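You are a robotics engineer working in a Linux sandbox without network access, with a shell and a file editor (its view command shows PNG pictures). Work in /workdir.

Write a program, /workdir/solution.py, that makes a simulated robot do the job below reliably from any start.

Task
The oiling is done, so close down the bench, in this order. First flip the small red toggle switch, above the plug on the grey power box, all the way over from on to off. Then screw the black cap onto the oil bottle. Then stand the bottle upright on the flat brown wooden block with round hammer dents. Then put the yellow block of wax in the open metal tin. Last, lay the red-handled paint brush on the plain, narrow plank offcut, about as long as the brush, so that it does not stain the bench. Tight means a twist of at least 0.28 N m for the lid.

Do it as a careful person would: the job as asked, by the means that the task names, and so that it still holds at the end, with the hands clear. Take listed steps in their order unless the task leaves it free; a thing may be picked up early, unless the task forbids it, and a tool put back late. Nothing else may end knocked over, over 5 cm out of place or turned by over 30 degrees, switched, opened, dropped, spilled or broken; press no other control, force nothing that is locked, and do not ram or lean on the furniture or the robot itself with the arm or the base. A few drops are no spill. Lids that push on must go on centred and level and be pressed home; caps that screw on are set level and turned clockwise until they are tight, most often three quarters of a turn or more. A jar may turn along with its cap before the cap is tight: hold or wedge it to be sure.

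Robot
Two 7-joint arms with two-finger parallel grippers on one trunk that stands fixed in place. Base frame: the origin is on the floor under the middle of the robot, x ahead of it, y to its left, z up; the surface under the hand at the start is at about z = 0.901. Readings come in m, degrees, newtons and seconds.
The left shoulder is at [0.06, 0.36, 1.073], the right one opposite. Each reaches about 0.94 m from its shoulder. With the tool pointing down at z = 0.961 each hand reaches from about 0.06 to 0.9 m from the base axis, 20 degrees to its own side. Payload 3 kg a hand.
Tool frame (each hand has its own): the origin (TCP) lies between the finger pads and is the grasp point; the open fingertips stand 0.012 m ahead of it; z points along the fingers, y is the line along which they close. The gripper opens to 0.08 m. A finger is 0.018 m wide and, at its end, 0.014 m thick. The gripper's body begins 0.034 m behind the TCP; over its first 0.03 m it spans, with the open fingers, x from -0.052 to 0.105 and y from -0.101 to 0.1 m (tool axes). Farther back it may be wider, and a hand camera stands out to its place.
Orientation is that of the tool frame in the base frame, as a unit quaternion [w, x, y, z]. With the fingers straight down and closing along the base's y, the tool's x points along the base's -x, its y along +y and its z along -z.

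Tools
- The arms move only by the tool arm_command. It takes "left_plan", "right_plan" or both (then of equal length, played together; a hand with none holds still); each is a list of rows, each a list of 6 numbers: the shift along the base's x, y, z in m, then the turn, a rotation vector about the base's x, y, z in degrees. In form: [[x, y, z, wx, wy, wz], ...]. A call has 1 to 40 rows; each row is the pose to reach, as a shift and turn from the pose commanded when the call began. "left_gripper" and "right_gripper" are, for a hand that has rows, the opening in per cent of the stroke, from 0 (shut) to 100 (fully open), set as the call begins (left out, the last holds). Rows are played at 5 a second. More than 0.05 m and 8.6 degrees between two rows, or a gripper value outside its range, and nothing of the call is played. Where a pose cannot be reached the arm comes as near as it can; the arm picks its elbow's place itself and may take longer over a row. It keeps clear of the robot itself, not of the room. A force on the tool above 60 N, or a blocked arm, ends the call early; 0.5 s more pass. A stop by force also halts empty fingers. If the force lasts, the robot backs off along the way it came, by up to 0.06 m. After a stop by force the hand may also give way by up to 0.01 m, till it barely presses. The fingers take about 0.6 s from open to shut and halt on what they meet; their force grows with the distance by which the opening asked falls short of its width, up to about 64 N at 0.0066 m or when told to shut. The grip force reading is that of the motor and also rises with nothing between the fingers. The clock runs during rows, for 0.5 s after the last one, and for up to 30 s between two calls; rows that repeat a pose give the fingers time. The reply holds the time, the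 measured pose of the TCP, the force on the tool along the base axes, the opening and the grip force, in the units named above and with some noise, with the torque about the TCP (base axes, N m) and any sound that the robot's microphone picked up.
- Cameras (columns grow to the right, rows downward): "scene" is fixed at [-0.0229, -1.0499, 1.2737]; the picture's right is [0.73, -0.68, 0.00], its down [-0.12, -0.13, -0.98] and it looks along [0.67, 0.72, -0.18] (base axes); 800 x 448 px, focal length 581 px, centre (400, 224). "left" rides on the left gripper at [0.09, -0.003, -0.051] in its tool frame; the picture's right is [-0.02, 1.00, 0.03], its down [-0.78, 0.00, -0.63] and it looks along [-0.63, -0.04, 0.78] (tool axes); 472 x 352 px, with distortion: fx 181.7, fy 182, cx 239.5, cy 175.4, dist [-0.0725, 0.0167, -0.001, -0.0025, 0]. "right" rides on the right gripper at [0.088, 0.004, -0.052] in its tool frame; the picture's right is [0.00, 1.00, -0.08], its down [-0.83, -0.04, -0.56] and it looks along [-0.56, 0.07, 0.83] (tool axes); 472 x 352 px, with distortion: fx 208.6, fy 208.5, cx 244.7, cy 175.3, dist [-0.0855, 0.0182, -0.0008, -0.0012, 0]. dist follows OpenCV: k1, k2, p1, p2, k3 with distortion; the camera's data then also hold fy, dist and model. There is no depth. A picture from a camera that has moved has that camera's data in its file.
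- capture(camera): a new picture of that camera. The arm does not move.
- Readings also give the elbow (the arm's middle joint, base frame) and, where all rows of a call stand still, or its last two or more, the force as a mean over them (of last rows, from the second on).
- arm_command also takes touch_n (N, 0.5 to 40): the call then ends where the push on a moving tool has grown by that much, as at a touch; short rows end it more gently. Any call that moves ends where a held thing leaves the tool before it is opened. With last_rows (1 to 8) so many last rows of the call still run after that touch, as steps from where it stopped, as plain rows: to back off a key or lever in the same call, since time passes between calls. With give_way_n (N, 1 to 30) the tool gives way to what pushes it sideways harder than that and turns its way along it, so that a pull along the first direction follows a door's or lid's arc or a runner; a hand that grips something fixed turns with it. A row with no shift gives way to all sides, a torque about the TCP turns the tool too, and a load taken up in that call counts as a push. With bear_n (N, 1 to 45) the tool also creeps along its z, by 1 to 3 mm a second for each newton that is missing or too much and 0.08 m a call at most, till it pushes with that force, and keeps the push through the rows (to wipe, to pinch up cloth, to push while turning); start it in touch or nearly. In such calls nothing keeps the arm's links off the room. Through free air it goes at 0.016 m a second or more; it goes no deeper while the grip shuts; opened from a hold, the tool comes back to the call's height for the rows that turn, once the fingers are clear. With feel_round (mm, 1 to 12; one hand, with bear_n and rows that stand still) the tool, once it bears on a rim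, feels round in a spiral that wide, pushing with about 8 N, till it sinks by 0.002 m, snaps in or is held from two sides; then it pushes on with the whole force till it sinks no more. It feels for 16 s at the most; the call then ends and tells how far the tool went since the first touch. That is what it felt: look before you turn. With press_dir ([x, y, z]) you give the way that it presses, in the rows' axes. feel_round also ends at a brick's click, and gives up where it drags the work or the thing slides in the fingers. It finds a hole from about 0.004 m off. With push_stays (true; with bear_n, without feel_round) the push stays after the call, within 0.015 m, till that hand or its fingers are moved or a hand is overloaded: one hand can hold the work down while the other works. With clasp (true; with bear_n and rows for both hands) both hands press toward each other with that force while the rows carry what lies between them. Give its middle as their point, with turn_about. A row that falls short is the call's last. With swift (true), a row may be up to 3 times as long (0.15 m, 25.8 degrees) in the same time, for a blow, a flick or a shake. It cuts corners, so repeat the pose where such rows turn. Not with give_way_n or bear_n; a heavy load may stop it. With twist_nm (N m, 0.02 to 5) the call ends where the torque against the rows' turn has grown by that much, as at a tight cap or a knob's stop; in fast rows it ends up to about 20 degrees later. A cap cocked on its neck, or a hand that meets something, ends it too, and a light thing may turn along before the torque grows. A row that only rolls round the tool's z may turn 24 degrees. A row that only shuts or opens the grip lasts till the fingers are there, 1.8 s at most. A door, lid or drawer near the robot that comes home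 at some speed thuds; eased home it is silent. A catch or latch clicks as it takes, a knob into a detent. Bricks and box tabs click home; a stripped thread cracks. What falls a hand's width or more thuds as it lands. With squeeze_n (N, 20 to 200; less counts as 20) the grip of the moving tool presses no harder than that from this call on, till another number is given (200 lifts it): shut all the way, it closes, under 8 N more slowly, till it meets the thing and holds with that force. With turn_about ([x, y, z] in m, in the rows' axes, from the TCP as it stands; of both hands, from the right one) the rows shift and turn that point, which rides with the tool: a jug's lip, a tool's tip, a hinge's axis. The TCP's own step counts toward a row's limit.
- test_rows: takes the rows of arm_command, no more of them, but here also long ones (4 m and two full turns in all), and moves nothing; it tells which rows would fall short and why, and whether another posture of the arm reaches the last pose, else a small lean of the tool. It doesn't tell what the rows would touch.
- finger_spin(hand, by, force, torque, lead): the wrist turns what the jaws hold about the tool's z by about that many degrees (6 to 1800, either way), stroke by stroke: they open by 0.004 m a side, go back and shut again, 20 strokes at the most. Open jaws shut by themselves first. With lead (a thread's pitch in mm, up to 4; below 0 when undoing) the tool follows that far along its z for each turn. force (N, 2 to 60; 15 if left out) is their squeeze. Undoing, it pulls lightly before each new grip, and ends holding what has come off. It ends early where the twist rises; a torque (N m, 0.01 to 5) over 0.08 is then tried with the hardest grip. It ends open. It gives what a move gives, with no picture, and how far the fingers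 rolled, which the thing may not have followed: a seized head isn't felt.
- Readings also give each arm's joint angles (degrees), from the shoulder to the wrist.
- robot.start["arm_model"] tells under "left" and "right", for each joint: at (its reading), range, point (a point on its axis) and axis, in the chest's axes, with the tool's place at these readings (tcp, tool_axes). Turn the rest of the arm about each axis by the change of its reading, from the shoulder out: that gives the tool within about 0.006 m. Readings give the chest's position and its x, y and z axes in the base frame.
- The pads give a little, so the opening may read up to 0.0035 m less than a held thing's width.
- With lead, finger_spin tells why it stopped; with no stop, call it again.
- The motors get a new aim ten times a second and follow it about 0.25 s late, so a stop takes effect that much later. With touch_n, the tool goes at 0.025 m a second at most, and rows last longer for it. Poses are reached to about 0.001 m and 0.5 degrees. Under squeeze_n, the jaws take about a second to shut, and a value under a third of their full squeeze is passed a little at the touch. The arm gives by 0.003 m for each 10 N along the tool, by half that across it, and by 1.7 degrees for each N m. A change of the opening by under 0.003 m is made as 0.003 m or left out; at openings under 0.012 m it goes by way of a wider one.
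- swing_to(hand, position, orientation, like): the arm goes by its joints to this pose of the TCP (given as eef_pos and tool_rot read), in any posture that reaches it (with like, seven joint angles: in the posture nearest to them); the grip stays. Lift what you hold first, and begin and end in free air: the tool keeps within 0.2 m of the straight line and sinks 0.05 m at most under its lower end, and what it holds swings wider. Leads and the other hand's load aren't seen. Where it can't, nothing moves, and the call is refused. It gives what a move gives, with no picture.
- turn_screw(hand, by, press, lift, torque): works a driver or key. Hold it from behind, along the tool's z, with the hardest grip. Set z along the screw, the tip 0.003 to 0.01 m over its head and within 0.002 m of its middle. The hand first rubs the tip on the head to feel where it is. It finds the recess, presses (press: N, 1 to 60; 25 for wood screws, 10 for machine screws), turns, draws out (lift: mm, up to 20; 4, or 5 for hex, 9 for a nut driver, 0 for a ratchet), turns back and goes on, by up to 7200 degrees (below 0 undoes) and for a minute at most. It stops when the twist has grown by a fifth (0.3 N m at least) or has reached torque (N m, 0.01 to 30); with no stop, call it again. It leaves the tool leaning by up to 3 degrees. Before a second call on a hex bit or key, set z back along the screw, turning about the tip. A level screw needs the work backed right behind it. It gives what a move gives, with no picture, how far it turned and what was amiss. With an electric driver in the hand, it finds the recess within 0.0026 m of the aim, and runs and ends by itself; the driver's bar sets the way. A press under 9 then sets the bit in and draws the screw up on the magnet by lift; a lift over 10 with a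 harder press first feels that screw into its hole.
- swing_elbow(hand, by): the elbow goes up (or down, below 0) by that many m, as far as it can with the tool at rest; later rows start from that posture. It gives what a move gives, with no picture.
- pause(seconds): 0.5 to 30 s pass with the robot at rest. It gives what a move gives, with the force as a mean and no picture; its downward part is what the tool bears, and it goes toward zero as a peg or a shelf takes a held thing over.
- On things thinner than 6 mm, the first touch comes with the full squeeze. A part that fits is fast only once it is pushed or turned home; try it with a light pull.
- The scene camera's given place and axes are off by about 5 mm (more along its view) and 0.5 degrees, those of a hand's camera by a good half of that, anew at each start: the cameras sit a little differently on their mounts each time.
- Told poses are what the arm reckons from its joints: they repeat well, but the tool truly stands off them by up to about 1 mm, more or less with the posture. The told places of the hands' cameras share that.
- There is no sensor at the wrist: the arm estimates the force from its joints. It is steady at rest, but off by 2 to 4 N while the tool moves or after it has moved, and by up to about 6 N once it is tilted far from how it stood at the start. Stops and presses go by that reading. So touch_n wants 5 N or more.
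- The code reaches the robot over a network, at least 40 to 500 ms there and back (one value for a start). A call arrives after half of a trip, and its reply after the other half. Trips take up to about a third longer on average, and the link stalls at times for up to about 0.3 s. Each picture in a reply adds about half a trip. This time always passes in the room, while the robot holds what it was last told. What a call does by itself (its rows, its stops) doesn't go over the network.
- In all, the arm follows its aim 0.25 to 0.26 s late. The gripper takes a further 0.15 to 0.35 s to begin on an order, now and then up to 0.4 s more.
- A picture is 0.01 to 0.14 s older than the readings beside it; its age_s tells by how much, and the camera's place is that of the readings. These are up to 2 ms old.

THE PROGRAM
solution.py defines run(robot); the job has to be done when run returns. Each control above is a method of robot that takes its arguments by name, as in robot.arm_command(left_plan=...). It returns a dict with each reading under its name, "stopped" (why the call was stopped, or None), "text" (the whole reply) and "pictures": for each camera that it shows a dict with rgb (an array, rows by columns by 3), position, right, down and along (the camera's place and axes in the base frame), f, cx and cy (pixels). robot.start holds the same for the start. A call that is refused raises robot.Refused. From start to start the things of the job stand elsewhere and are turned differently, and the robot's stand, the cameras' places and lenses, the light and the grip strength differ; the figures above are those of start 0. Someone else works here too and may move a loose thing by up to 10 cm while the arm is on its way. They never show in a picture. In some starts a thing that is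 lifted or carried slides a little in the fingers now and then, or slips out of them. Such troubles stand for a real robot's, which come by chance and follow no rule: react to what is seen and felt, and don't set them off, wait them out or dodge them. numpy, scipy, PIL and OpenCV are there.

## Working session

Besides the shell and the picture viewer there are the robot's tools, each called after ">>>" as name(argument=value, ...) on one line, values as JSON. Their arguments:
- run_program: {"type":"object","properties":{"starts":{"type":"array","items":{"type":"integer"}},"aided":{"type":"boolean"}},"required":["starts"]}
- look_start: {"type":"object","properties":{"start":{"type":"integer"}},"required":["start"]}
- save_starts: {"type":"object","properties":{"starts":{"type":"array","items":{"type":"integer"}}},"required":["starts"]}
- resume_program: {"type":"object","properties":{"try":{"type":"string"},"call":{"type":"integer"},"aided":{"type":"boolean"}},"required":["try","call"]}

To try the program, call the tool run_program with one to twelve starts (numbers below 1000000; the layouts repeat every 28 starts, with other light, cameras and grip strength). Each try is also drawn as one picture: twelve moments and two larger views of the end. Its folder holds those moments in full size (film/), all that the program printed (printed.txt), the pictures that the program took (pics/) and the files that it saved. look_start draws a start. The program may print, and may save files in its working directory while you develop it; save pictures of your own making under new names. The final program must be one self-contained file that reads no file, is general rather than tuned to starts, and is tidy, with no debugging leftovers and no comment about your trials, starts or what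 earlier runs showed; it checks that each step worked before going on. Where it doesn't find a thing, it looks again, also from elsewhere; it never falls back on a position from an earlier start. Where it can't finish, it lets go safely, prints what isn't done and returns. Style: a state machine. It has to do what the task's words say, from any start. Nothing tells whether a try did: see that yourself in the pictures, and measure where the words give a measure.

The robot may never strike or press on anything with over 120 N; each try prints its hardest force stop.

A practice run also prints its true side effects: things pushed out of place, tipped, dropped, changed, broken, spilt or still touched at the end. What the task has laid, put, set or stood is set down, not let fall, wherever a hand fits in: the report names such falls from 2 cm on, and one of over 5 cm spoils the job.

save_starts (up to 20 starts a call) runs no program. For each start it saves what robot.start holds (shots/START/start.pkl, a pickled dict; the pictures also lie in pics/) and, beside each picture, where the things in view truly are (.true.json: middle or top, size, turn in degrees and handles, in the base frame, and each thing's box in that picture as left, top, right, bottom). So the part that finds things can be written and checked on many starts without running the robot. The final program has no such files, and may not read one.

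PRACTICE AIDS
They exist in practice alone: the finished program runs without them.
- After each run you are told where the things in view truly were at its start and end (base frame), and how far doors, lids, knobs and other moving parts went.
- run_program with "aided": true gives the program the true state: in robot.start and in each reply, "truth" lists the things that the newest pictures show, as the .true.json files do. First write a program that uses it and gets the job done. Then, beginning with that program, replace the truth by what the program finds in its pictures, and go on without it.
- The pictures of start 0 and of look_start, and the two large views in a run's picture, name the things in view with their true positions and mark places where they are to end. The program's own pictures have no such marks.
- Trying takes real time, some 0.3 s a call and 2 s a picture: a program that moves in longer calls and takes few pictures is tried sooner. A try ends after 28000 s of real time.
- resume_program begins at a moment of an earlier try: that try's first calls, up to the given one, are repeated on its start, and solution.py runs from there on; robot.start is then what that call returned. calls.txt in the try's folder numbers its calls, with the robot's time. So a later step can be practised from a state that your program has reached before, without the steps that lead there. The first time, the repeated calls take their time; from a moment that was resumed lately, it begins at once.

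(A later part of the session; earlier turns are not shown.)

```bash
cd /workdir && ls && wc -l src/*.py && cat dev/b.sh dev/trace.py && cat src/10_geometry.py src/20_arm.py
```

```text
dev
pics
runs
shots
solution.py
src
start0
tmp
  102 src/10_geometry.py
  147 src/20_arm.py
  182 src/30_views.py
  171 src/40_shapes.py
  179 src/50_find.py
  257 src/60_hand.py
   87 src/70_bench.py
  201 src/80_handling.py
  242 src/90_job.py
 1568 total
#!/bin/bash
# usage: dev/b.sh [extra dev file]  -> traced solution.py ; dev/b.sh final -> clean
cd /workdir
if [ "$1" = final ]; then cat src/*.py > solution.py; else cat src/*.py dev/trace.py $1 > solution.py; fi
python -c "import ast;ast.parse(open('/workdir/solution.py').read())"


# ======== dev tracing (not part of the final file)
import pickle as _pickle, sys as _sys, time as _time, traceback as _tb, builtins as _b
_plain_run = run
class _Proxy:
    def __init__(s, robot):
        s._r = robot; s.start = robot.start; s.Refused = robot.Refused; s.n = 0; s.rd = dict(robot.start); s.T = {}; s.pics = []
    def __getattr__(s, name):
        f = getattr(s._r, name)
        def call(**a):
            fr = _sys._getframe(1); st = []
            while fr:
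                if fr.f_code.co_name not in ('call','command','play','run','<module>','<listcomp>','w','_w') and fr.f_globals is globals(): st.append(fr.f_code.co_name)
                fr = fr.f_back
            r = f(**a); s.n += 1
            for t in r.get('truth', []):
                o = s.T.get(t['name'])
                if t['name'] not in ('wood chip','oak peg'): s.T[t['name']] = t
            if name == 'capture':
                p = dict(r['pictures'][a['camera']]); p.update(cam=a['camera'], tag='survey' if 'survey' in st else '<'.join(st), truth=dict(s.T), n=s.n, readings={k: v for k, v in s.rd.items() if k not in ('pictures','truth','text')}); s.pics.append(p)
                if 'sweep' not in st: _log('%d snap#%d %s %s' % (s.n, len(s.pics)-1, a['camera'][0], '<'.join(st[1:])))
                return r
            s.rd.update(r)
            if 'sweep' in st and not r['stopped']: return r
            for h in ('left','right'):
                if h+'_plan' in a or a.get('hand') == h or name == 'pause':
                    o = {k: round(v, 2) if isinstance(v, float) else v for k, v in a.items() if not k.endswith('_plan') and k not in ('position','orientation','like','hand','seconds')}
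                    g = s.rd; F = lambda v, d: ','.join('%.*f' % (d, x) for x in v)
                    _log('%d t%.0f %s %s n%d p%s o%.1f F%s Mz%.2f q%s %s %s %s' % (s.n, g['t'], h[0], '<'.join(st[:3]), len(a.get(h+'_plan', [])), F(np.array(g[h+'_eef_pos'])*1e3, 1), 1e3*g[h+'_opening'], F(g[h+'_ft_force'], 0), g[h+'_moment'][2], F(g[h+'_joint angles'], 0) if 'go' in st else '', str(o)[1:-1].replace("'", '').replace(h+'_', ''), 'STOP '+r['stopped'].split('): ')[-1][:48] if r['stopped'] else '', 'HEARD %s' % r['heard'] if r.get('heard') else ''))
            return r
        return call
def _log(*a): _b.print(*a, file=_logf); _logf.flush()
def print(*a): _b.print(*a); _log('##', *a)
_TN = {'cap':'lid','bottle':'linseed oil bottle','tin':'open tin','brush':'paint brush','wax':'beeswax block','block':'striking block','offcut':'wood offcut'}
def _d(t): return '%s yaw%.0f s%.2f' % (np.round(t.position*1e3, 1), t.yaw, t.score)
def _after(cls, name, g):
    f = getattr(cls, name); static = isinstance(cls.__dict__[name], staticmethod)
    def _w(*a, **k):
        r = f(*a, **k); g(r, *a); return r
    setattr(cls, name, staticmethod(_w) if static else _w)
def run(robot):
    global _logf, _P
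    _logf = open('log.txt', 'w'); _P = P = _Proxy(robot); keep = []
    tru = lambda n: (lambda t: ' true %s yaw%s' % (np.round(np.array(t['centre'])*1e3, 1), t.get('yaw')) if t else '')(P.T.get(_TN.get(n)))
    def state(b): keep.append(dict(pic=len(P.pics)-1, height=b.height, mounts={h.side: h.mount.copy() for h in b.hands}, things={n: (t.position, t.axes, t.scale) for n, t in b.things.items()}, held={h.load.name: (h.held.position, h.held.axes) for h in b.hands if h.load}))
    _after(Bench, 'locate', lambda r, b, n, *a: (state(b), _log('   locate', n, r, _d(b.things[n]), tru(n))))
    _after(Bench, 'survey', lambda r, b, *a: (state(b), _log('   survey z %.4f' % b.height, '; '.join(n+' '+_d(t) for n, t in b.things.items()))))
    _after(Handling, 'follow_slide', lambda r, *a: _log('   grasp', np.round(a[-2].load.grasp.position*1e3, 1), np.round(rotvec(a[-2].load.grasp.axes @ FINGERS_DOWN), 1), 'held', _d(a[-2].held), tru(a[-2].load.name)))
    try: _plain_run(P)
    except Exception: print(_tb.format_exc())
    _log('cpu %.0f' % _time.process_time())
    for p in P.pics: p['rgb'] = cv2.imencode('.png', np.asarray(p['rgb']))[1]
    _pickle.dump(P.pics, open('pics.pkl', 'wb')); _pickle.dump(keep, open('states.pkl', 'wb'))
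"""Close down the bench: switch off, cap the oil bottle, put bottle, wax and brush away.

The things are found by fitting their outlines to several pictures of the hand cameras, every
move is checked against a model of the arms and of what stands on the bench, and the job is a
state machine (class Job) whose states each verify their result before handing over.
Lengths are in metres and angles in degrees, in the base frame unless said otherwise.
"""
import itertools
from collections import Counter
from dataclasses import dataclass, replace
from enum import Enum, auto

import cv2
import numpy as np
from scipy.optimize import least_squares
from scipy.spatial.transform import Rotation

# ---------------------------------------------------------------------------------- geometry

UP = np.array([0.0, 0.0, 1.0])
FINGERS_DOWN = np.diag([-1.0, 1.0, -1.0])


def rot(vector):
    return Rotation.from_rotvec(vector, degrees=True).as_matrix()


def rotvec(matrix):
    return Rotation.from_matrix(matrix).as_rotvec(degrees=True)


def norm(vectors):
    return np.linalg.norm(vectors, axis=-1)


def unit(vectors):
    return vectors / np.maximum(norm(vectors), 1e-12)[..., None]


def wrap(angle, period=360.0):
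    return (angle + period / 2) % period - period / 2


def heading(vector):
    return float(np.degrees(np.arctan2(vector[1], vector[0])))


def towards(angle):
    return np.array([np.cos(np.radians(angle)), np.sin(np.radians(angle)), 0.0])


def at_height(point, z):
    return np.array([point[0], point[1], z])


def tool_axes(yaw, tilt=0.0, roll=0.0):
    """Fingers down, the camera facing `yaw`; `tilt` swings the fingertips that way."""
    return rot(yaw * UP) @ rot([0, -tilt, 0]) @ rot([roll, 0, 0]) @ FINGERS_DOWN


def line(start, end, step=0.04, turn=8.0, long_way=False):
    """Poses from `start` (left out) to `end`; the turn about the vertical can go either way."""
    (p0, r0), (p1, r1) = start, end
    _, _, z, w = Rotation.from_matrix(r1 @ r0.T).as_quat()
    yaw = wrap(2 * np.degrees(np.arctan2(z, w)))
    lean = rotvec(rot(-yaw * UP) @ r1 @ r0.T)
    if long_way:
        yaw -= np.copysign(360, yaw)
    count = int(np.ceil(max(norm(p1 - p0) / step, np.hypot(yaw, norm(lean)) / turn, 1)))
    return [(p0 + t * (p1 - p0), rot(t * yaw * UP) @ rot(t * lean) @ r0)
            for t in np.arange(1, count + 1) / count]


@dataclass
class Solid:
    """An upright box, or without a yaw a cylinder or tube: `half` then holds its radii."""
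    top: np.ndarray
    half: tuple
    yaw: float = None
    depth: float = 1.0

    def distance(self, points):
        offset = points - self.top
        if self.yaw is None:
            radius = norm(offset[..., :2])
            gaps = [np.max([radius - self.half[0], *(bore - radius for bore in self.half[1:])], axis=0)]
        else:
            gaps = [np.abs(offset @ towards(self.yaw + 90 * i)) - self.half[i] for i in (0, 1)]
        gaps = np.stack(gaps + [np.maximum(offset[..., 2], -self.depth - offset[..., 2])], axis=-1)
        return norm(np.maximum(gaps, 0)) + np.minimum(gaps.max(axis=-1), 0)


def least_gaps(centres, radii, solids):
    """For each set of spheres in a stack, its least gap to the solids."""
    gaps = [(solid.distance(centres) - radii).min(axis=1) for solid in solids]
    return np.min([np.ones(len(centres)), *gaps], axis=0)


class Setback(Exception):
    """A step did not work out; the state machine decides what to try next."""


# --------------------------------------------------------------------------------- arm model

FULL_OPENING = 0.08
FINGERTIP = 0.012
WRIST_BEHIND, WRIST_ASIDE = 0.207, 0.088
EASY_WRIST_REACH = 0.695


def tool_pose(readings, side):
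    axes = Rotation.from_quat(readings[side + "_tool_rot"], scalar_first=True)
    return np.array(readings[side + "_eef_pos"]), axes.as_matrix()


class ArmModel:
    """Kinematics and a hull of spheres for one arm; the methods work on stacks of postures."""

    def __init__(self, start, side):
        model = start["arm_model"][side]
        chest, origin = np.array(start["chest axes"]).T, np.array(start["chest position"])
        self.mirror = 1 if side == "right" else -1
        self.zero = np.array(model["at"])
        self.low, self.high = np.array(model["range"]).T + [[4], [-4]]
        self.points = np.array(model["point"]) @ chest.T + origin
        self.axes = unit(np.array(model["axis"]) @ chest.T)
        self.tcp = chest @ model["tcp"] + origin
        self.tool = Rotation.from_matrix(chest @ np.array(model["tool_axes"]).T).as_matrix()
        self.cross = np.array([np.cross(np.eye(3), axis) for axis in self.axes])
        self.shoulder = self.points[0]
        picture, (tcp, tool) = start["pictures"][side], tool_pose(start, side)
        self.lens = tool.T @ (picture["position"] - tcp)
        self.body = self._body_spheres(tool.T @ picture["along"])

    def _body_spheres(self, view_axis):
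        """Rows of x, y, z, radius in the tool frame: palm, wrist, camera and the box opposite."""
        spheres = [(x, y, -0.037, 0.003) for x in (-0.015, 0.015)
                   for y in np.linspace(-0.09, 0.09, 13)]
        spheres += [(0, y, -0.058, 0.023) for y in np.linspace(-0.08, 0.08, 9)]
        spheres += [(0, y, z, 0.029) for y in np.linspace(-0.075, 0.075, 5) for z in (-0.085, -0.12)]
        spheres += [(0, 0, z, 0.047) for z in (-0.135, -0.17, -0.207, -0.245)]
        spheres += [(-0.047, y, z, 0.005) for y in (-0.014, 0.014) for z in (-0.048, -0.076)]
        across = np.cross(view_axis, [0, 1, 0])
        for depth, u, y in itertools.product((0.007, 0.024), (-0.008, 0.008), (-0.008, 0.008)):
            spheres.append((*(self.lens - depth * view_axis + u * across + [0, y, 0]), 0.006))
        spheres.append((0.055, 0, -0.08, 0.01))
        return np.array(spheres)

    @staticmethod
    def finger_spheres(opening):
        profile = ((0.005, 0.007), (0.009, 0.007), (0.009, -0.006), (0.015, -0.016), (0.021, -0.026))
        return np.array([(x, side * (opening / 2 + y), z, 0.005)
                         for side in (-1, 1) for x in (-0.005, 0.005) for y, z in profile])

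    def forward(self, joints):
        """TCP, tool axes, joint points and joint axes."""
        turns = np.radians(np.atleast_2d(joints) - self.zero)[..., None, None]
        steps = (np.eye(3) + np.sin(turns) * self.cross
                 + (1 - np.cos(turns)) * (self.cross @ self.cross))
        axes, shift = np.tile(np.eye(3), (len(turns), 1, 1)), np.zeros((len(turns), 3))
        points, directions = [], []
        for j in range(7):
            points.append(axes @ self.points[j] + shift)
            directions.append(axes @ self.axes[j])
            axes = axes @ steps[:, j]
            shift = points[j] - axes @ self.points[j]
        return (axes @ self.tcp + shift, axes @ self.tool,
                np.stack(points, axis=1), np.stack(directions, axis=1))

    def inverse(self, position, axes, joints, rounds):
        """Damped least squares from `joints`; returns the postures and what they still miss."""
        joints = np.array(np.atleast_2d(joints), float)
        low, high = np.minimum(self.low, joints), np.maximum(self.high, joints)
        for _ in range(rounds):
            tcp, tool, points, directions = self.forward(joints)
            error = np.hstack([position - tcp, np.radians(rotvec(axes @ tool.mT)) / 4])[..., None]
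            miss = norm(error[..., 0])
            if miss.max() < 2e-4:
                break
            jacobian = np.concatenate([np.cross(directions, tcp[:, None] - points),
                                       directions / 4], axis=2)
            pull = (jacobian @ error)[..., 0]
            jacobian[((joints <= low) & (pull < 0)) | ((joints >= high) & (pull > 0))] = 0
            damping = (2e-5 + 0.01 * miss + 0.3 * miss ** 2)[:, None, None] * np.eye(6)
            change = jacobian @ np.linalg.solve(jacobian.mT @ jacobian + damping, error)
            joints = np.clip(joints + np.degrees(change[..., 0]), low, high)
        return joints, miss

    def postures(self, poses, swivels=(0,)):
        """Elbow-up postures for the poses: the index of its pose and the joints, for each."""
        index, seeds = [], []
        for i, (position, axes) in enumerate(poses):
            if self.wrist_reach(position, axes) < EASY_WRIST_REACH + 0.025:
                facing = heading(position - self.shoulder) * self.mirror
                for swivel, spin in itertools.product(swivels, (-135, 40)):
                    index.append(i)
                    seeds.append([facing - swivel, 20, swivel, 90, 0, 65, spin])
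        if not index:
            return np.zeros(0, int), np.zeros((0, 7))
        joints, miss = self.inverse(np.array([poses[i][0] for i in index]),
                                    np.array([poses[i][1] for i in index]), seeds, 45)
        return np.array(index)[miss < 5e-4], joints[miss < 5e-4]

    def follow(self, joints, poses):
        """The postures that the arm passes through along the poses, or None if it falls short."""
        passed = []
        for position, axes in poses:
            after, miss = self.inverse(position, axes, joints, 14)
            if miss[0] > 1e-3 or np.abs(after[0] - joints).max() > 35:
                return None
            joints = after[0]
            passed.append(joints)
        return np.array(passed)

    def wrist_reach(self, position, axes):
        """The least distance of the wrist from the shoulder with the tool at this pose."""
        flange = axes.T @ (position - self.shoulder) - [0, 0, WRIST_BEHIND]
        return float(np.hypot(flange[2], norm(flange[:2]) - WRIST_ASIDE))

    def drawn_in(self, position, axes):
        """The pose, shifted level towards the shoulder until it is in easy reach."""
        inward = unit(at_height(self.shoulder - position, 0))
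        for _ in range(6):
            position = position + inward * max(self.wrist_reach(position, axes) - EASY_WRIST_REACH, 0)
        return position, axes

    def strain(self, joints):
        """A cost that grows as joints come near their limits or the elbow straightens."""
        room = np.minimum(joints - self.low, self.high - joints)
        room[:, 3] = np.minimum(room[:, 3], joints[:, 3] - 27)
        return (np.maximum(1 - room / 22, 0) ** 2).sum(axis=1)

    def hull(self, joints, tool_spheres):
        """Centres (postures by spheres by 3) and radii of the given tool spheres and the arm."""
        tcp, tool, points, directions = self.forward(joints)
        elbow, wrist, bar = points[:, 3], points[:, 4], self.mirror * directions[:, 5]
        forearm = -self.mirror * directions[:, 4]
        links = [(self.shoulder + t * (points[:, 2] - self.shoulder), 0.062) for t in (0.5, 0.75)]
        links += [(elbow + t * directions[:, 3], 0.057) for t in (-0.06, 0, 0.06)]
        links += [(wrist + t * forearm, 0.057) for t in (0.32, 0.27, 0.22)]
        links += [(wrist + t * bar, 0.05) for t in (0, 0.04, 0.08)]
        links += [(wrist + t * forearm + s * bar, r) for t, s, r in
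                  ((0.17, 0.04, 0.045), (0.12, 0.08, 0.035), (0.07, 0.09, 0.035))]
        links.append(((wrist + tcp - WRIST_BEHIND * tool[:, :, 2]) / 2, 0.05))
        centres = np.concatenate([tcp[:, None] + tool_spheres[:, :3] @ tool.mT,
                                  np.stack([centre for centre, _ in links], axis=1)], axis=1)
        return centres, np.r_[tool_spheres[:, 3], [radius for _, radius in links]]
```

```bash
cd /workdir && cat src/30_views.py src/40_shapes.py
```

```text
# ---------------------------------------------------------------------------------- pictures

NOMINAL_BENCH = 0.901


@dataclass
class Grid:
    """A square raster on a level plane: columns run along x, rows along y."""
    centre: np.ndarray
    reach: float
    cell: float

    @property
    def size(self):
        return (2 * int(self.reach / self.cell) + 1,) * 2

    def point(self, pixels, z):
        flat = self.centre[:2] + (np.asarray(pixels, float) - self.size[0] // 2) * self.cell
        return np.concatenate([flat, np.full(flat.shape[:-1] + (1,), z)], axis=-1)


def ramp(values, low, high):
    return np.clip((values - low) / (high - low), 0, 1)


def edge_field(tone):
    """Steps and thin dark lines, whatever their contrast, as vectors of the doubled angle."""
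    dx, dy = (cv2.Sobel(tone, -1, i, 1 - i, scale=1 / 8) for i in (1, 0))
    mix = np.full((1, 3), 1 / 3)
    xx, xy, yy, grey = (cv2.transform(image, mix) for image in (dx * dx, dx * dy, dy * dy, tone))
    contrast = cv2.dilate(xx + yy, np.ones((3, 3))) + 0.1 ** 2
    hxx, hxy, hyy = (cv2.Sobel(grey, -1, i, 2 - i, scale=1 / 4) for i in (2, 1, 0))
    valley = (hxx + hyy > 0) / np.sqrt((hxx - hyy) ** 2 + 4 * hxy ** 2 + 4 * (xx + yy) + 0.25 ** 2)
    return cv2.merge([(xx - yy) / contrast, 2 * xy / contrast,
                      (hxx - hyy) * valley, 2 * hxy * valley])


def colour_masks(rgb):
    red, green, blue = cv2.split(cv2.GaussianBlur(rgb, (0, 0), 0.7))
    total = red + green + blue + 25
    return {"red": ramp((red - green - np.maximum(green - blue, 0)) / total, 0.08, 0.22),
            "yellow": ramp((green - blue - 0.5 * np.abs(red - green)) / total, 0.07, 0.135),
            "green": ramp((green - np.maximum(red, blue)) / total, 0.0, 0.04),
            "grey": ramp((red - blue) / total, 0.13, 0.06),
            "wood": ramp((red - blue) / total, 0.02, 0.07),
            "dark": ramp(total, 230, 130)}


class View:
    """A hand camera's picture, free of lens distortion, with the robot's own parts masked.

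    `mount` is the shift and turn by which the camera sits off its told place; all views of
    one camera share it.
    """
    SIZE = (520, 380)

    def __init__(self, picture, mount, spheres, radii):
        self.mount = mount
        self.told_position = np.array(picture["position"])
        self.told_axes = np.array([picture[key] for key in ("right", "down", "along")]).T
        self.focal = picture["f"]
        lens = np.array([[self.focal, 0, picture["cx"]], [0, picture["fy"], picture["cy"]], [0, 0, 1]])
        self.matrix = np.array([[self.focal, 0, self.SIZE[0] / 2],
                                [0, self.focal, self.SIZE[1] / 2], [0, 0, 1]])
        maps = cv2.initUndistortRectifyMap(lens, np.array(picture["dist"]), None, self.matrix,
                                           self.SIZE, cv2.CV_32FC1)
        raw = np.asarray(picture["rgb"], np.float32)
        self.rgb = cv2.remap(raw, *maps, cv2.INTER_CUBIC, borderMode=cv2.BORDER_REPLICATE).clip(0)
        self.tone = cv2.GaussianBlur(np.sqrt(self.rgb + 8), (0, 0), 0.7)
        self.field, self.colours = edge_field(self.tone), colour_masks(self.rgb)
        self.clear = cv2.remap(np.ones(raw.shape[:2], np.float32), *maps, cv2.INTER_NEAREST)
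        self.apply_mount()
        self._mask(spheres, radii)

    def apply_mount(self):
        self.position = self.told_position + self.told_axes @ self.mount[:3]
        self.axes = self.told_axes @ rot(self.mount[3:])

    def _mask(self, spheres, radii):
        pixels = np.stack(np.meshgrid(*(np.arange(0, n, 4) + 1.5 for n in self.SIZE)), axis=-1)
        offsets, radii = spheres - self.position, radii + 0.002
        outside = norm(offsets) > radii + 0.03
        edge = np.sqrt(1 - (radii[outside] / norm(offsets[outside])) ** 2)
        free = (unit(self.rays(pixels)) @ unit(offsets[outside]).T < edge).all(axis=-1)
        self.clear *= cv2.resize(free.astype(np.float32), self.SIZE, interpolation=cv2.INTER_NEAREST)

    def project(self, points):
        seen = (points - self.position) @ self.axes @ self.matrix.T
        return np.where(seen[..., 2:] > 0.02, seen[..., :2] / np.maximum(seen[..., 2:], 0.02), -99)

    def rays(self, pixels):
        flat = (pixels - self.matrix[:2, 2]) / self.focal
        return flat @ self.axes[:, :2].T + self.axes[:, 2]

    def on_plane(self, pixels, z):
        rays = self.rays(pixels)
        return self.position + rays * (z - self.position[2]) / np.minimum(rays[..., 2:], -1e-3)

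    @staticmethod
    def sample(image, pixels):
        spots = pixels.reshape(-1, pixels.shape[-2], 2).astype(np.float32)
        return cv2.remap(image, spots, None, cv2.INTER_LINEAR).reshape(pixels.shape[:-1]
                                                                       + image.shape[2:])

    def from_above(self, image, grid, z):
        """The image as it would be laid out on the level plane at height z."""
        plane = np.column_stack([[grid.cell, 0, 0], [0, grid.cell, 0],
                                 grid.point([0, 0], z) - self.position])
        return cv2.warpPerspective(image, self.matrix @ self.axes.T @ plane, grid.size,
                                   flags=cv2.INTER_LINEAR | cv2.WARP_INVERSE_MAP)

    def clear_from_above(self, grid, z):
        """Where that plane is seen unmasked and not at too flat an angle."""
        columns, rows = np.meshgrid(*(np.arange(n, dtype=np.float32) - n / 2 for n in self.SIZE))
        down = -(columns * self.axes[2, 0] + rows * self.axes[2, 1] + self.focal * self.axes[2, 2])
        steep = down > 0.4 * np.sqrt(columns ** 2 + rows ** 2 + self.focal ** 2)
        return cv2.erode(self.from_above(self.clear * steep, grid, z), np.ones((5, 5)))


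def matched_spots(views, grid):
    """Corners that two views both show near the bench top: view, pixel, other view, pixel."""
    half, slack = 7, 9
    flats = [view.from_above(view.tone.mean(axis=2), grid, NOMINAL_BENCH) for view in views]
    masks = [cv2.erode(view.clear_from_above(grid, NOMINAL_BENCH), np.ones((21, 21))) > 0.9
             for view in views]
    border = half + slack
    pairs = []
    for i, flat in enumerate(flats):
        inner = np.zeros(flat.shape, np.uint8)
        inner[border:-border, border:-border] = masks[i][border:-border, border:-border]
        corners = cv2.goodFeaturesToTrack(flat, 350, 0.001, 8, mask=inner, blockSize=7)
        for x, y in [] if corners is None else corners[:, 0].astype(int):
            patch = flat[y - half:y + half + 1, x - half:x + half + 1]
            for j in (j for j in range(len(views)) if j != i and masks[j][y, x]):
                window = flats[j][y - border:y + border + 1, x - border:x + border + 1]
                fit = cv2.matchTemplate(window, patch, cv2.TM_CCOEFF_NORMED)
                _, best, _, (u, v) = cv2.minMaxLoc(fit)
                if best < 0.88 or min(u, v) == 0 or max(u, v) == 2 * slack:
                    continue
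                near = fit[v - 1:v + 2, u - 1:u + 2].astype(float)
                slope = np.array([near[1, 2] - near[1, 0], near[2, 1] - near[0, 1]]) / 2
                skew = (near[0, 2] + near[2, 0] - near[0, 0] - near[2, 2]) / 4
                bend = np.array([[2 * best - near[1, 0] - near[1, 2], skew],
                                 [skew, 2 * best - near[0, 1] - near[2, 1]]])
                if np.linalg.eigvalsh(bend)[0] > max(0.015, 1 - best):
                    there = np.array([x + u, y + v]) - slack + np.linalg.solve(bend, slope)
                    pairs.append((i, views[i].project(grid.point([x, y], NOMINAL_BENCH)),
                                  j, views[j].project(grid.point(there, NOMINAL_BENCH))))
    return pairs


def calibrate(views, mounts, grid):
    """Set the cameras' mounts so that the views agree; returns the height of the bench top."""
    pairs = matched_spots(views, grid)
    if len(pairs) < 30:
        raise Setback("the pictures show too little of the bench")
    first, first_pixels, second, second_pixels = map(np.array, zip(*pairs))
    owners, pixels = np.r_[first, second], np.r_[first_pixels, second_pixels]
    spread = np.r_[np.tile([0.003] * 3 + [0.3] * 3, len(mounts)), 0.01]

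    def misfits(values, softness):
        for k, mount in enumerate(mounts):
            mount[:] = (values * spread)[6 * k:6 * k + 6]
        spots, slants = np.zeros((2, len(owners), 2))
        for i, view in enumerate(views):
            view.apply_mount()
            points = view.on_plane(pixels[owners == i], NOMINAL_BENCH + values[-1] * spread[-1])
            spots[owners == i] = points[:, :2]
            slants[owners == i] = (points - view.position)[:, :2] / (view.position - points)[:, 2:]
        apart, parallax = np.subtract(*np.split(spots, 2)), unit(np.subtract(*np.split(slants, 2)))
        sideways = (apart[:, 0] * parallax[:, 1] - apart[:, 1] * parallax[:, 0]) / softness
        upward = (apart * parallax).sum(axis=1) / softness
        errors = np.r_[sideways, upward]
        return np.r_[errors / np.sqrt(1 + errors ** 2), values * 0.0007 / softness]

    values = np.zeros(len(spread))
    for softness in (0.006, 0.003, 0.0015):
        values = least_squares(misfits, values, args=(softness,), max_nfev=25).x
    misfits(values, 1)
    return NOMINAL_BENCH + values[-1] * spread[-1]


# ------------------------------------------------------------------------------------ shapes
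#
# An outline is an array of samples: point, tangent, the normals of the two faces that meet
# there, and the kind of edge. A shape's origin is the middle of its foot.

STEP, DARK_LINE, SILHOUETTE = 0, 1, 2

CAP_RADIUS, CAP_HEIGHT = 0.016, 0.016
BOTTLE_RADIUS, BOTTLE_HEIGHT, CAPPED_HEIGHT = 0.032, 0.168, 0.173
TIN_RADIUS, TIN_BORE, TIN_HEIGHT, TIN_FLOOR = 0.0425, 0.0405, 0.062, 0.004
WAX_SIZE = np.array([0.065, 0.040, 0.024])
BLOCK_SIZE = np.array([0.161, 0.111, 0.025])
OFFCUT_SIZE = np.array([0.235, 0.068, 0.034])
BRUSH_SIZE = np.array([0.220, 0.051, 0.017])
LEVER_HEIGHT, LEVER_LENGTH, LEVER_THROW = 0.200, 0.030, 25.0


def segment(a, b, faces=(UP, UP), kind=STEP, count=None):
    a, b = np.array(a, float), np.array(b, float)
    count = count or int(np.clip(norm(b - a) / 0.008, 2, 12))
    return np.array([[*(a + t * (b - a)), *unit(b - a), *faces[0], *faces[1], kind]
                     for t in (np.arange(count) + 0.5) / count])


def polyline(corners, face=UP):
    return np.vstack([segment(a, b, (face, face)) for a, b in zip(corners, corners[1:])])


def circle(radius, z, on_wall=False, kind=STEP, count=32):
    return np.array([[*(radius * towards(a) + z * UP), *towards(a + 90),
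                      *np.tile(towards(a) if on_wall else UP, 2), kind]
                     for a in np.arange(count) * 360 / count])


def flanks(radius, low, high, count):
    return np.vstack([segment(radius * towards(a) + low * UP, radius * towards(a) + high * UP,
                              (towards(a - 5), towards(a + 5)), SILHOUETTE, count)
                      for a in range(0, 360, 10)])


def box_outline(size):
    axes, parts = np.eye(3), []
    for (i, j, k), a, b in itertools.product(((0, 1, 2), (1, 2, 0), (2, 0, 1)), (-1, 1), (-1, 1)):
        middle = (a * axes[j] + b * axes[k] + UP) * size / 2
        parts.append(segment(middle - axes[i] * size / 2, middle + axes[i] * size / 2,
                             (a * axes[j], b * axes[k])))
    return np.vstack(parts)


def ring(radius, z):
    return circle(radius, z, count=10)[:, :3]


def lattice(xs, ys, zs):
    return np.array(list(itertools.product(xs, ys, zs)), float)


@dataclass(eq=False)
class Shape:
    """What a thing looks like and how much room it takes."""
    outline: np.ndarray
    patches: list           # (colour, points that show it); "not ..." for points that don't
    level: float            # height of the part by which it is first spotted
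    solids: list            # (x, y, top, half sizes or radii)
    period: float = 0.0     # turn after which it looks the same; 0 if round
    scales: tuple = (1.0,)
    upright: bool = False   # its turn shows in its front only, not from above
    least: float = 0.17     # the lowest score that counts as seen


def box_shape(size, colour, **options):
    inside = lattice((-0.3, 0, 0.3), (-0.25, 0.25), (1,)) * size
    return Shape(box_outline(size), [(colour, inside)], size[2],
                 [(0, 0, size[2], size[:2] / 2)], 180, **options)


def cap_shape(foot):
    top = foot + CAP_HEIGHT
    outline = [circle(CAP_RADIUS - 0.0005, top), circle(CAP_RADIUS, foot, on_wall=True),
               flanks(CAP_RADIUS, foot, top, 3)]
    patches = [("grey", ring(0.008, top)), ("dark", ring(0.013, foot + 0.004))]
    if not foot:
        patches.append(("not dark", ring(0.036, CAP_HEIGHT / 2)))
    return Shape(np.vstack(outline), patches, top, [(0, 0, top, (CAP_RADIUS,))])


def bottle_shape(capped):
    body = [flanks(BOTTLE_RADIUS - 0.0005, 0.01, 0.105, 6), circle(0.031, 0.105, count=16),
            circle(0.0315, 0.033, on_wall=True, count=16)]
    solids = [(0, 0, 0.118, (BOTTLE_RADIUS,)), (0, 0, 0.135, (0.026,)),
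              (0, 0, CAPPED_HEIGHT, (0.018,))]
    if capped:
        cap = cap_shape(CAPPED_HEIGHT - CAP_HEIGHT)
        return Shape(np.vstack([cap.outline, *body]), cap.patches, cap.level, solids)
    collar = circle(0.014, 0.153, kind=DARK_LINE, count=40)
    return Shape(np.vstack([collar, *body]), [("wood", lattice([0], [0], [0.03, 0.06]))], 0.153, solids)


def tin_shape():
    outline = [circle(TIN_RADIUS, TIN_HEIGHT, count=48), circle(TIN_BORE, TIN_HEIGHT, count=24),
               circle(TIN_RADIUS, 0, on_wall=True), flanks(TIN_RADIUS - 0.0005, 0, TIN_HEIGHT, 5)]
    return Shape(np.vstack(outline), [("grey", ring(0.028, TIN_HEIGHT))],
                 TIN_HEIGHT, [(0, 0, TIN_HEIGHT, (TIN_RADIUS, TIN_BORE))])


def brush_shape():
    z = BRUSH_SIZE[2] / 2 + 0.001
    side = [(-0.110, 0.005), (-0.099, 0.0135), (-0.078, 0.015), (-0.035, 0.0095),
            (-0.018, 0.013), (0.017, 0.025), (0.109, 0.025)]
    corners = [(x, y, z) for x, y in side] + [(x, -y, z) for x, y in side[::-1]]
    outline = [polyline(corners + corners[:1])]
    outline += [segment((x, -0.022, 0.016), (x, 0.022, 0.016)) for x in (0.017, 0.057)]
    handle = lattice((-0.09, -0.07, -0.05, -0.03, -0.01, 0.008), (-0.005, 0.005), [z])
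    head = lattice((0.03, 0.07, 0.095), (-0.012, 0.012), [z])
    return Shape(np.vstack(outline), [("red", handle), ("grey", head)], z,
                 [(-0.06, 0, 0.017, (0.05, 0.015)), (0.05, 0, 0.017, (0.06, 0.026))], 360)


def charger_shape():
    rails = polyline([(-0.055, -0.030, 0.054), (0.067, -0.030, 0.054),
                      (0.067, 0.058, 0.054), (-0.055, 0.058, 0.054)])
    top = lattice((-0.04, 0), (-0.055, 0, 0.03), [0.054])
    return Shape(box_outline(np.array([0.146, 0.146, 0.042])),
                 [("green", rails[:, :3]), ("not green", top), ("grey", top)], 0.054,
                 [(0, 0, 0.046, (0.075, 0.075)), (0.005, 0.014, 0.054, (0.066, 0.049))], 360)


def beam_shape():
    """The end of the timber that lies along the bench, with its mortise; x runs along it."""
    top = 0.12
    end = [(0.3, -0.07, top), (0, -0.07, top), (0, 0.07, top), (0.3, 0.07, top)]
    mortise = [(0.044, -0.019, top), (0.044, 0.019, top), (0.136, 0.019, top), (0.136, -0.019, top)]
    return Shape(np.vstack([polyline(end), polyline(mortise + mortise[:1])]),
                 [("dark", lattice((0.06, 0.09, 0.12), [0], [top])),
                  ("not dark", lattice((0.02, 0.09, 0.16), (-0.045, 0.045), [top]))], top,
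                 [(0.4, 0, top, (0.4, 0.07)), (0.26, 0, 0.195, (0.07, 0.03)),
                  (0.45, 0.13, 0.072, (0.3, 0.07))], 360)


def lever_axis(angle, shares):
    return LEVER_HEIGHT * UP - np.outer(shares, LEVER_LENGTH * rot([0, angle, 0])[:, 0])


def power_box_shape(angle):
    """The box on its post, x pointing into its face, with the lever `angle` above level."""
    front = [-1.0, 0, 0]
    face = [(0, -0.052, 0.09), (0, -0.052, 0.248), (0, 0.052, 0.248), (0, 0.052, 0.09)]
    socket = [(-0.009, -0.042, 0.09), (-0.009, -0.042, 0.155),
              (-0.009, 0.042, 0.155), (-0.009, 0.042, 0.09)]
    lever = box_outline(np.array([LEVER_LENGTH, 0.011, 0.008]))
    lever[:, :3] -= [LEVER_LENGTH / 2, 0, 0.004]
    lever[:, :12] = (lever[:, :12].reshape(-1, 3) @ rot([0, angle, 0]).T).reshape(-1, 12)
    lever[:, 2] += LEVER_HEIGHT
    red = lever_axis(angle, (0.4, 0.6, 0.8))
    beside = lattice([0], (-0.035, 0.035), (0.18, 0.2, 0.225))
    return Shape(np.vstack([polyline(face, front), polyline(socket, front), lever]),
                 [("red", red), ("not red", beside), ("grey", beside)], red[1, 2],
                 [(0.025, 0, 0.25, (0.025, 0.054)), (0.07, 0, 0.272, (0.025, 0.072)),
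                  (0.022, -0.075, 0.23, (0.012, 0.025)), (-0.02, 0, 0.14, (0.02, 0.022)),
                  (-0.005, 0, 0.158, (0.006, 0.044))], 360, upright=True)


SHAPES = {"power box": power_box_shape(LEVER_THROW), "beam": beam_shape(),
          "bottle": bottle_shape(capped=False), "charger": charger_shape(), "tin": tin_shape(),
          "block": box_shape(BLOCK_SIZE, "wood", scales=(0.94, 1.0, 1.06), least=0.3),
          "offcut": box_shape(OFFCUT_SIZE, "wood", scales=(0.94, 1.0, 1.06), least=0.3),
          "cap": cap_shape(0), "wax": box_shape(WAX_SIZE, "yellow"), "brush": brush_shape()}
SWITCHED_OFF = power_box_shape(-LEVER_THROW)
CAPPED_BOTTLE = bottle_shape(capped=True)
```

```bash
cd /workdir && cat src/50_find.py
```

```text
# ---------------------------------------------------------------------------- finding things


@dataclass(eq=False)
class Thing:
    """A shape at a place."""
    shape: Shape
    position: np.ndarray
    axes: np.ndarray
    scale: float = 1.0
    score: float = 0.0

    @property
    def yaw(self):
        return heading(self.axes[:, 0])

    def point(self, local):
        return self.position + self.scale * np.asarray(local) @ self.axes.T

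    def solids(self):
        yaw = self.yaw if self.shape.period else None
        return [Solid(self.point([x, y, top]), self.scale * np.array(half), yaw, self.scale * top)
                for x, y, top, half in self.shape.solids]

    def twins(self):
        """The thing at each of the turns at which it is the same."""
        return [replace(self, axes=self.axes @ rot(angle * UP))
                for angle in np.arange(0, 360, self.shape.period or 15)]


def in_sight(points, eye, screens):
    """Which of the points no solid hides from the eye."""
    rays = points[:, None] + np.linspace(0.015, 0.24, 16)[:, None] * unit(eye - points)[:, None]
    middle, spread = rays.mean(axis=0), norm(np.ptp(points, axis=0))
    free = np.ones(len(points), bool)
    for solid in screens:
        if solid.distance(middle).min() < spread:
            free &= solid.distance(rays).min(axis=1) > 0
    return free


class Evidence:
    """Rates places close to a guess by how well the shape's edges and colours fit the views."""

    def __init__(self, guess, views, screens=()):
        self.shape, self.parts, self.screens = guess.shape, [], screens
        outline, glimpses = guess.shape.outline, 0.0
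        points, kind = guess.point(outline[:, :3]), outline[:, 12]
        for view in views:
            eye = unit(view.position - points) @ guess.axes
            first, second = ((eye * outline[:, i:i + 3]).sum(axis=1) for i in (6, 9))
            shown = np.where(kind == SILHOUETTE, first * second < 0, np.maximum(first, second) > 0.12)
            pixels = view.project(points)
            run = view.project(guess.point(outline[:, :3] + 1e-3 * outline[:, 3:6])) - pixels
            seen = shown & (view.sample(view.clear, pixels) > 0.99)
            seen &= in_sight(points, view.position, screens if seen.any() else ())
            if seen.sum() < max(0.3 * shown.sum(), 6):
                continue
            doubled = -(unit(run[seen]) @ [1, 1j]) ** 2
            wanted = np.column_stack([doubled.real, doubled.imag])
            dark = (kind[seen] == DARK_LINE)[:, None]
            weight = view.focal / norm(view.position - points).mean() / shown.sum()
            self.parts.append((view, outline[seen, :3], np.hstack([wanted * ~dark, wanted * dark]), weight))
            glimpses += seen.sum() / shown.sum()
        self.support = glimpses / (glimpses + 0.1 * len(views))

    def rate(self, things):
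        positions = np.array([thing.position for thing in things])[:, None]
        frames = np.array([thing.scale * thing.axes.T for thing in things])
        edges, total = np.zeros(len(things)), 1e-9
        for view, points, wanted, weight in self.parts:
            field = view.sample(view.field, view.project(positions + points @ frames))
            edges += weight * (field * wanted).sum(axis=(1, 2))
            total += weight * len(points)
        return edges / total

    def colours(self, thing):
        """The geometric mean, over the shape's patches, of the share that has the right colour."""
        shares = []
        for colour, points in self.shape.patches:
            right = total = 1e-9
            for view, *_ in self.parts:
                pixels = view.project(thing.point(points))
                clear = view.sample(view.clear, pixels)
                clear *= in_sight(thing.point(points), view.position, self.screens)
                found = view.sample(view.colours[colour.split()[-1]], pixels)
                right += (clear * (1 - found if colour.startswith("not") else found)).sum()
                total += clear.sum()
            shares.append(right / total)
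        return float(np.prod(shares) ** (1 / len(shares)))


def refine(guess, views, screens=(), step=0.003, shifts=(0, 1), turns=None):
    """Climb to the best fit, shifting along and turning about the thing's own given axes."""
    shape, axes = guess.shape, np.eye(3)
    size = norm(np.ptp(shape.outline[:, :2], axis=0)) / 2
    if turns is None:
        turns = (2,) if shape.period else ()
    evidence, best, edges = Evidence(guess, views, screens), guess, 0.0
    for _ in range(22):
        options = [best]
        for amount in (-step, -step / 3, step / 3, step):
            options += [replace(best, position=best.position + amount * best.axes[:, i]) for i in shifts]
            options += [replace(best, axes=best.axes @ rot(np.degrees(amount / size) * axes[i]))
                        for i in turns]
            if len(shape.scales) > 1:
                options.append(replace(best, scale=np.clip(best.scale + amount / size, 0.89, 1.11)))
        rates = evidence.rate(options)
        best, edges = options[rates.argmax()], rates.max()
        if rates.argmax() == 0:
            step /= 3
            if step < 2e-4:
                break
    return replace(best, score=edges * evidence.colours(best) * evidence.support)


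def candidates(shape, views, grid, foot, count):
    """Rough places where the views, laid on the plane of the shape's level, agree with it."""
    z, margin = foot + shape.level, int(0.32 / grid.cell)
    patches = [patch for patch in shape.patches if patch[0].endswith(shape.patches[0][0])]
    layers, cover = np.zeros(grid.size + (4 + len(patches),), np.float32), 0.15 * len(views)
    for view in views:
        clear = view.clear_from_above(grid, z)[..., None]
        maps = [view.from_above(view.colours[colour.split()[-1]], grid, z) for colour, _ in patches]
        layers += clear * np.dstack([edge_field(view.from_above(view.tone, grid, z)), *maps])
        cover = cover + clear
    layers = [np.pad(cv2.GaussianBlur(layer, (0, 0), 0.6), margin) for layer in cv2.split(layers / cover)]
    outline = shape.outline[(np.abs(shape.outline[:, 2] - shape.level) < 1e-4)
                            & (np.abs(shape.outline[:, 5]) < 0.1)]
    variants = list(itertools.product(np.arange(0, shape.period or 1, 4.0), shape.scales))
    best, which = np.full(grid.size, -9, np.float32), np.zeros(grid.size, int)
    for index, (yaw, scale) in enumerate(variants):
        turn = rot(yaw * UP)[:2].T
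        doubled = -(outline[:, 3:6] @ turn @ [1, 1j]) ** 2 / max(len(outline), 1)
        terms = [(2 * int(row[12]) + i, row[:3], weight) for row, both in zip(outline, doubled)
                 for i, weight in enumerate((both.real, both.imag))]
        terms += [(4 + i, point, (-0.25 if colour.startswith("not") else 0.25) / len(points))
                  for i, (colour, points) in enumerate(patches) for point in points]
        total = np.zeros(grid.size, np.float32)
        for layer, point, weight in terms:
            x, y = margin + np.rint(scale * point @ turn / grid.cell).astype(int)
            cv2.scaleAdd(layers[layer][y:y + len(total), x:x + len(total)], weight, total, total)
        which[total > best] = index
        best = np.maximum(best, total)
    found = []
    for _ in range(count):
        _, _, _, (x, y) = cv2.minMaxLoc(best)
        yaw, scale = variants[which[y, x]]
        found.append(Thing(shape, grid.point([x, y], foot), rot(yaw * UP), scale))
        cv2.circle(best, (x, y), int(0.012 / grid.cell), -9, -1)
    return found


def upright_candidates(shape, views, grid, foot, count):
    """Rough places from small spots of the shape's colour, each turned to where it fits best."""
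    colour, local = shape.patches[0][0], shape.patches[0][1].mean(axis=0)
    spots, found = [], []
    for view in views:
        tint = view.colours[colour] * view.clear
        plain = cv2.blur(np.maximum(view.colours["grey"], view.colours["dark"]), (21, 21))
        _, _, sizes, pixels = cv2.connectedComponentsWithStats((tint > 0.4).astype(np.uint8))
        merits = view.sample((tint - cv2.blur(tint, (21, 21))) * plain, pixels)
        spots += [(merit, spot) for merit, spot, area in
                  zip(merits, view.on_plane(pixels, foot + shape.level), sizes[:, cv2.CC_STAT_AREA])
                  if 3 < area < 600 and norm(spot[:2] - grid.centre[:2]) < grid.reach]
    for _, spot in sorted(spots, key=lambda entry: -entry[0])[:3 * count]:
        turns = [rot((heading(spot) + angle) * UP) for angle in range(-60, 61, 4)]
        options = [Thing(shape, spot - axes @ local, axes) for axes in turns]
        found.append(options[Evidence(options[len(options) // 2], views).rate(options).argmax()])
    return found


def search(shape, views, centre, reach, foot, screens=()):
    """The fits of a shape standing at height `foot` around a centre, the best first."""
    grid = Grid(centre, reach, 0.003 if reach > 0.25 else 0.002)
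    guesses = (upright_candidates if shape.upright else candidates)(shape, views, grid, foot, 6)
    return sorted((refine(guess, views, screens) for guess in guesses), key=lambda fit: -fit.score)
```

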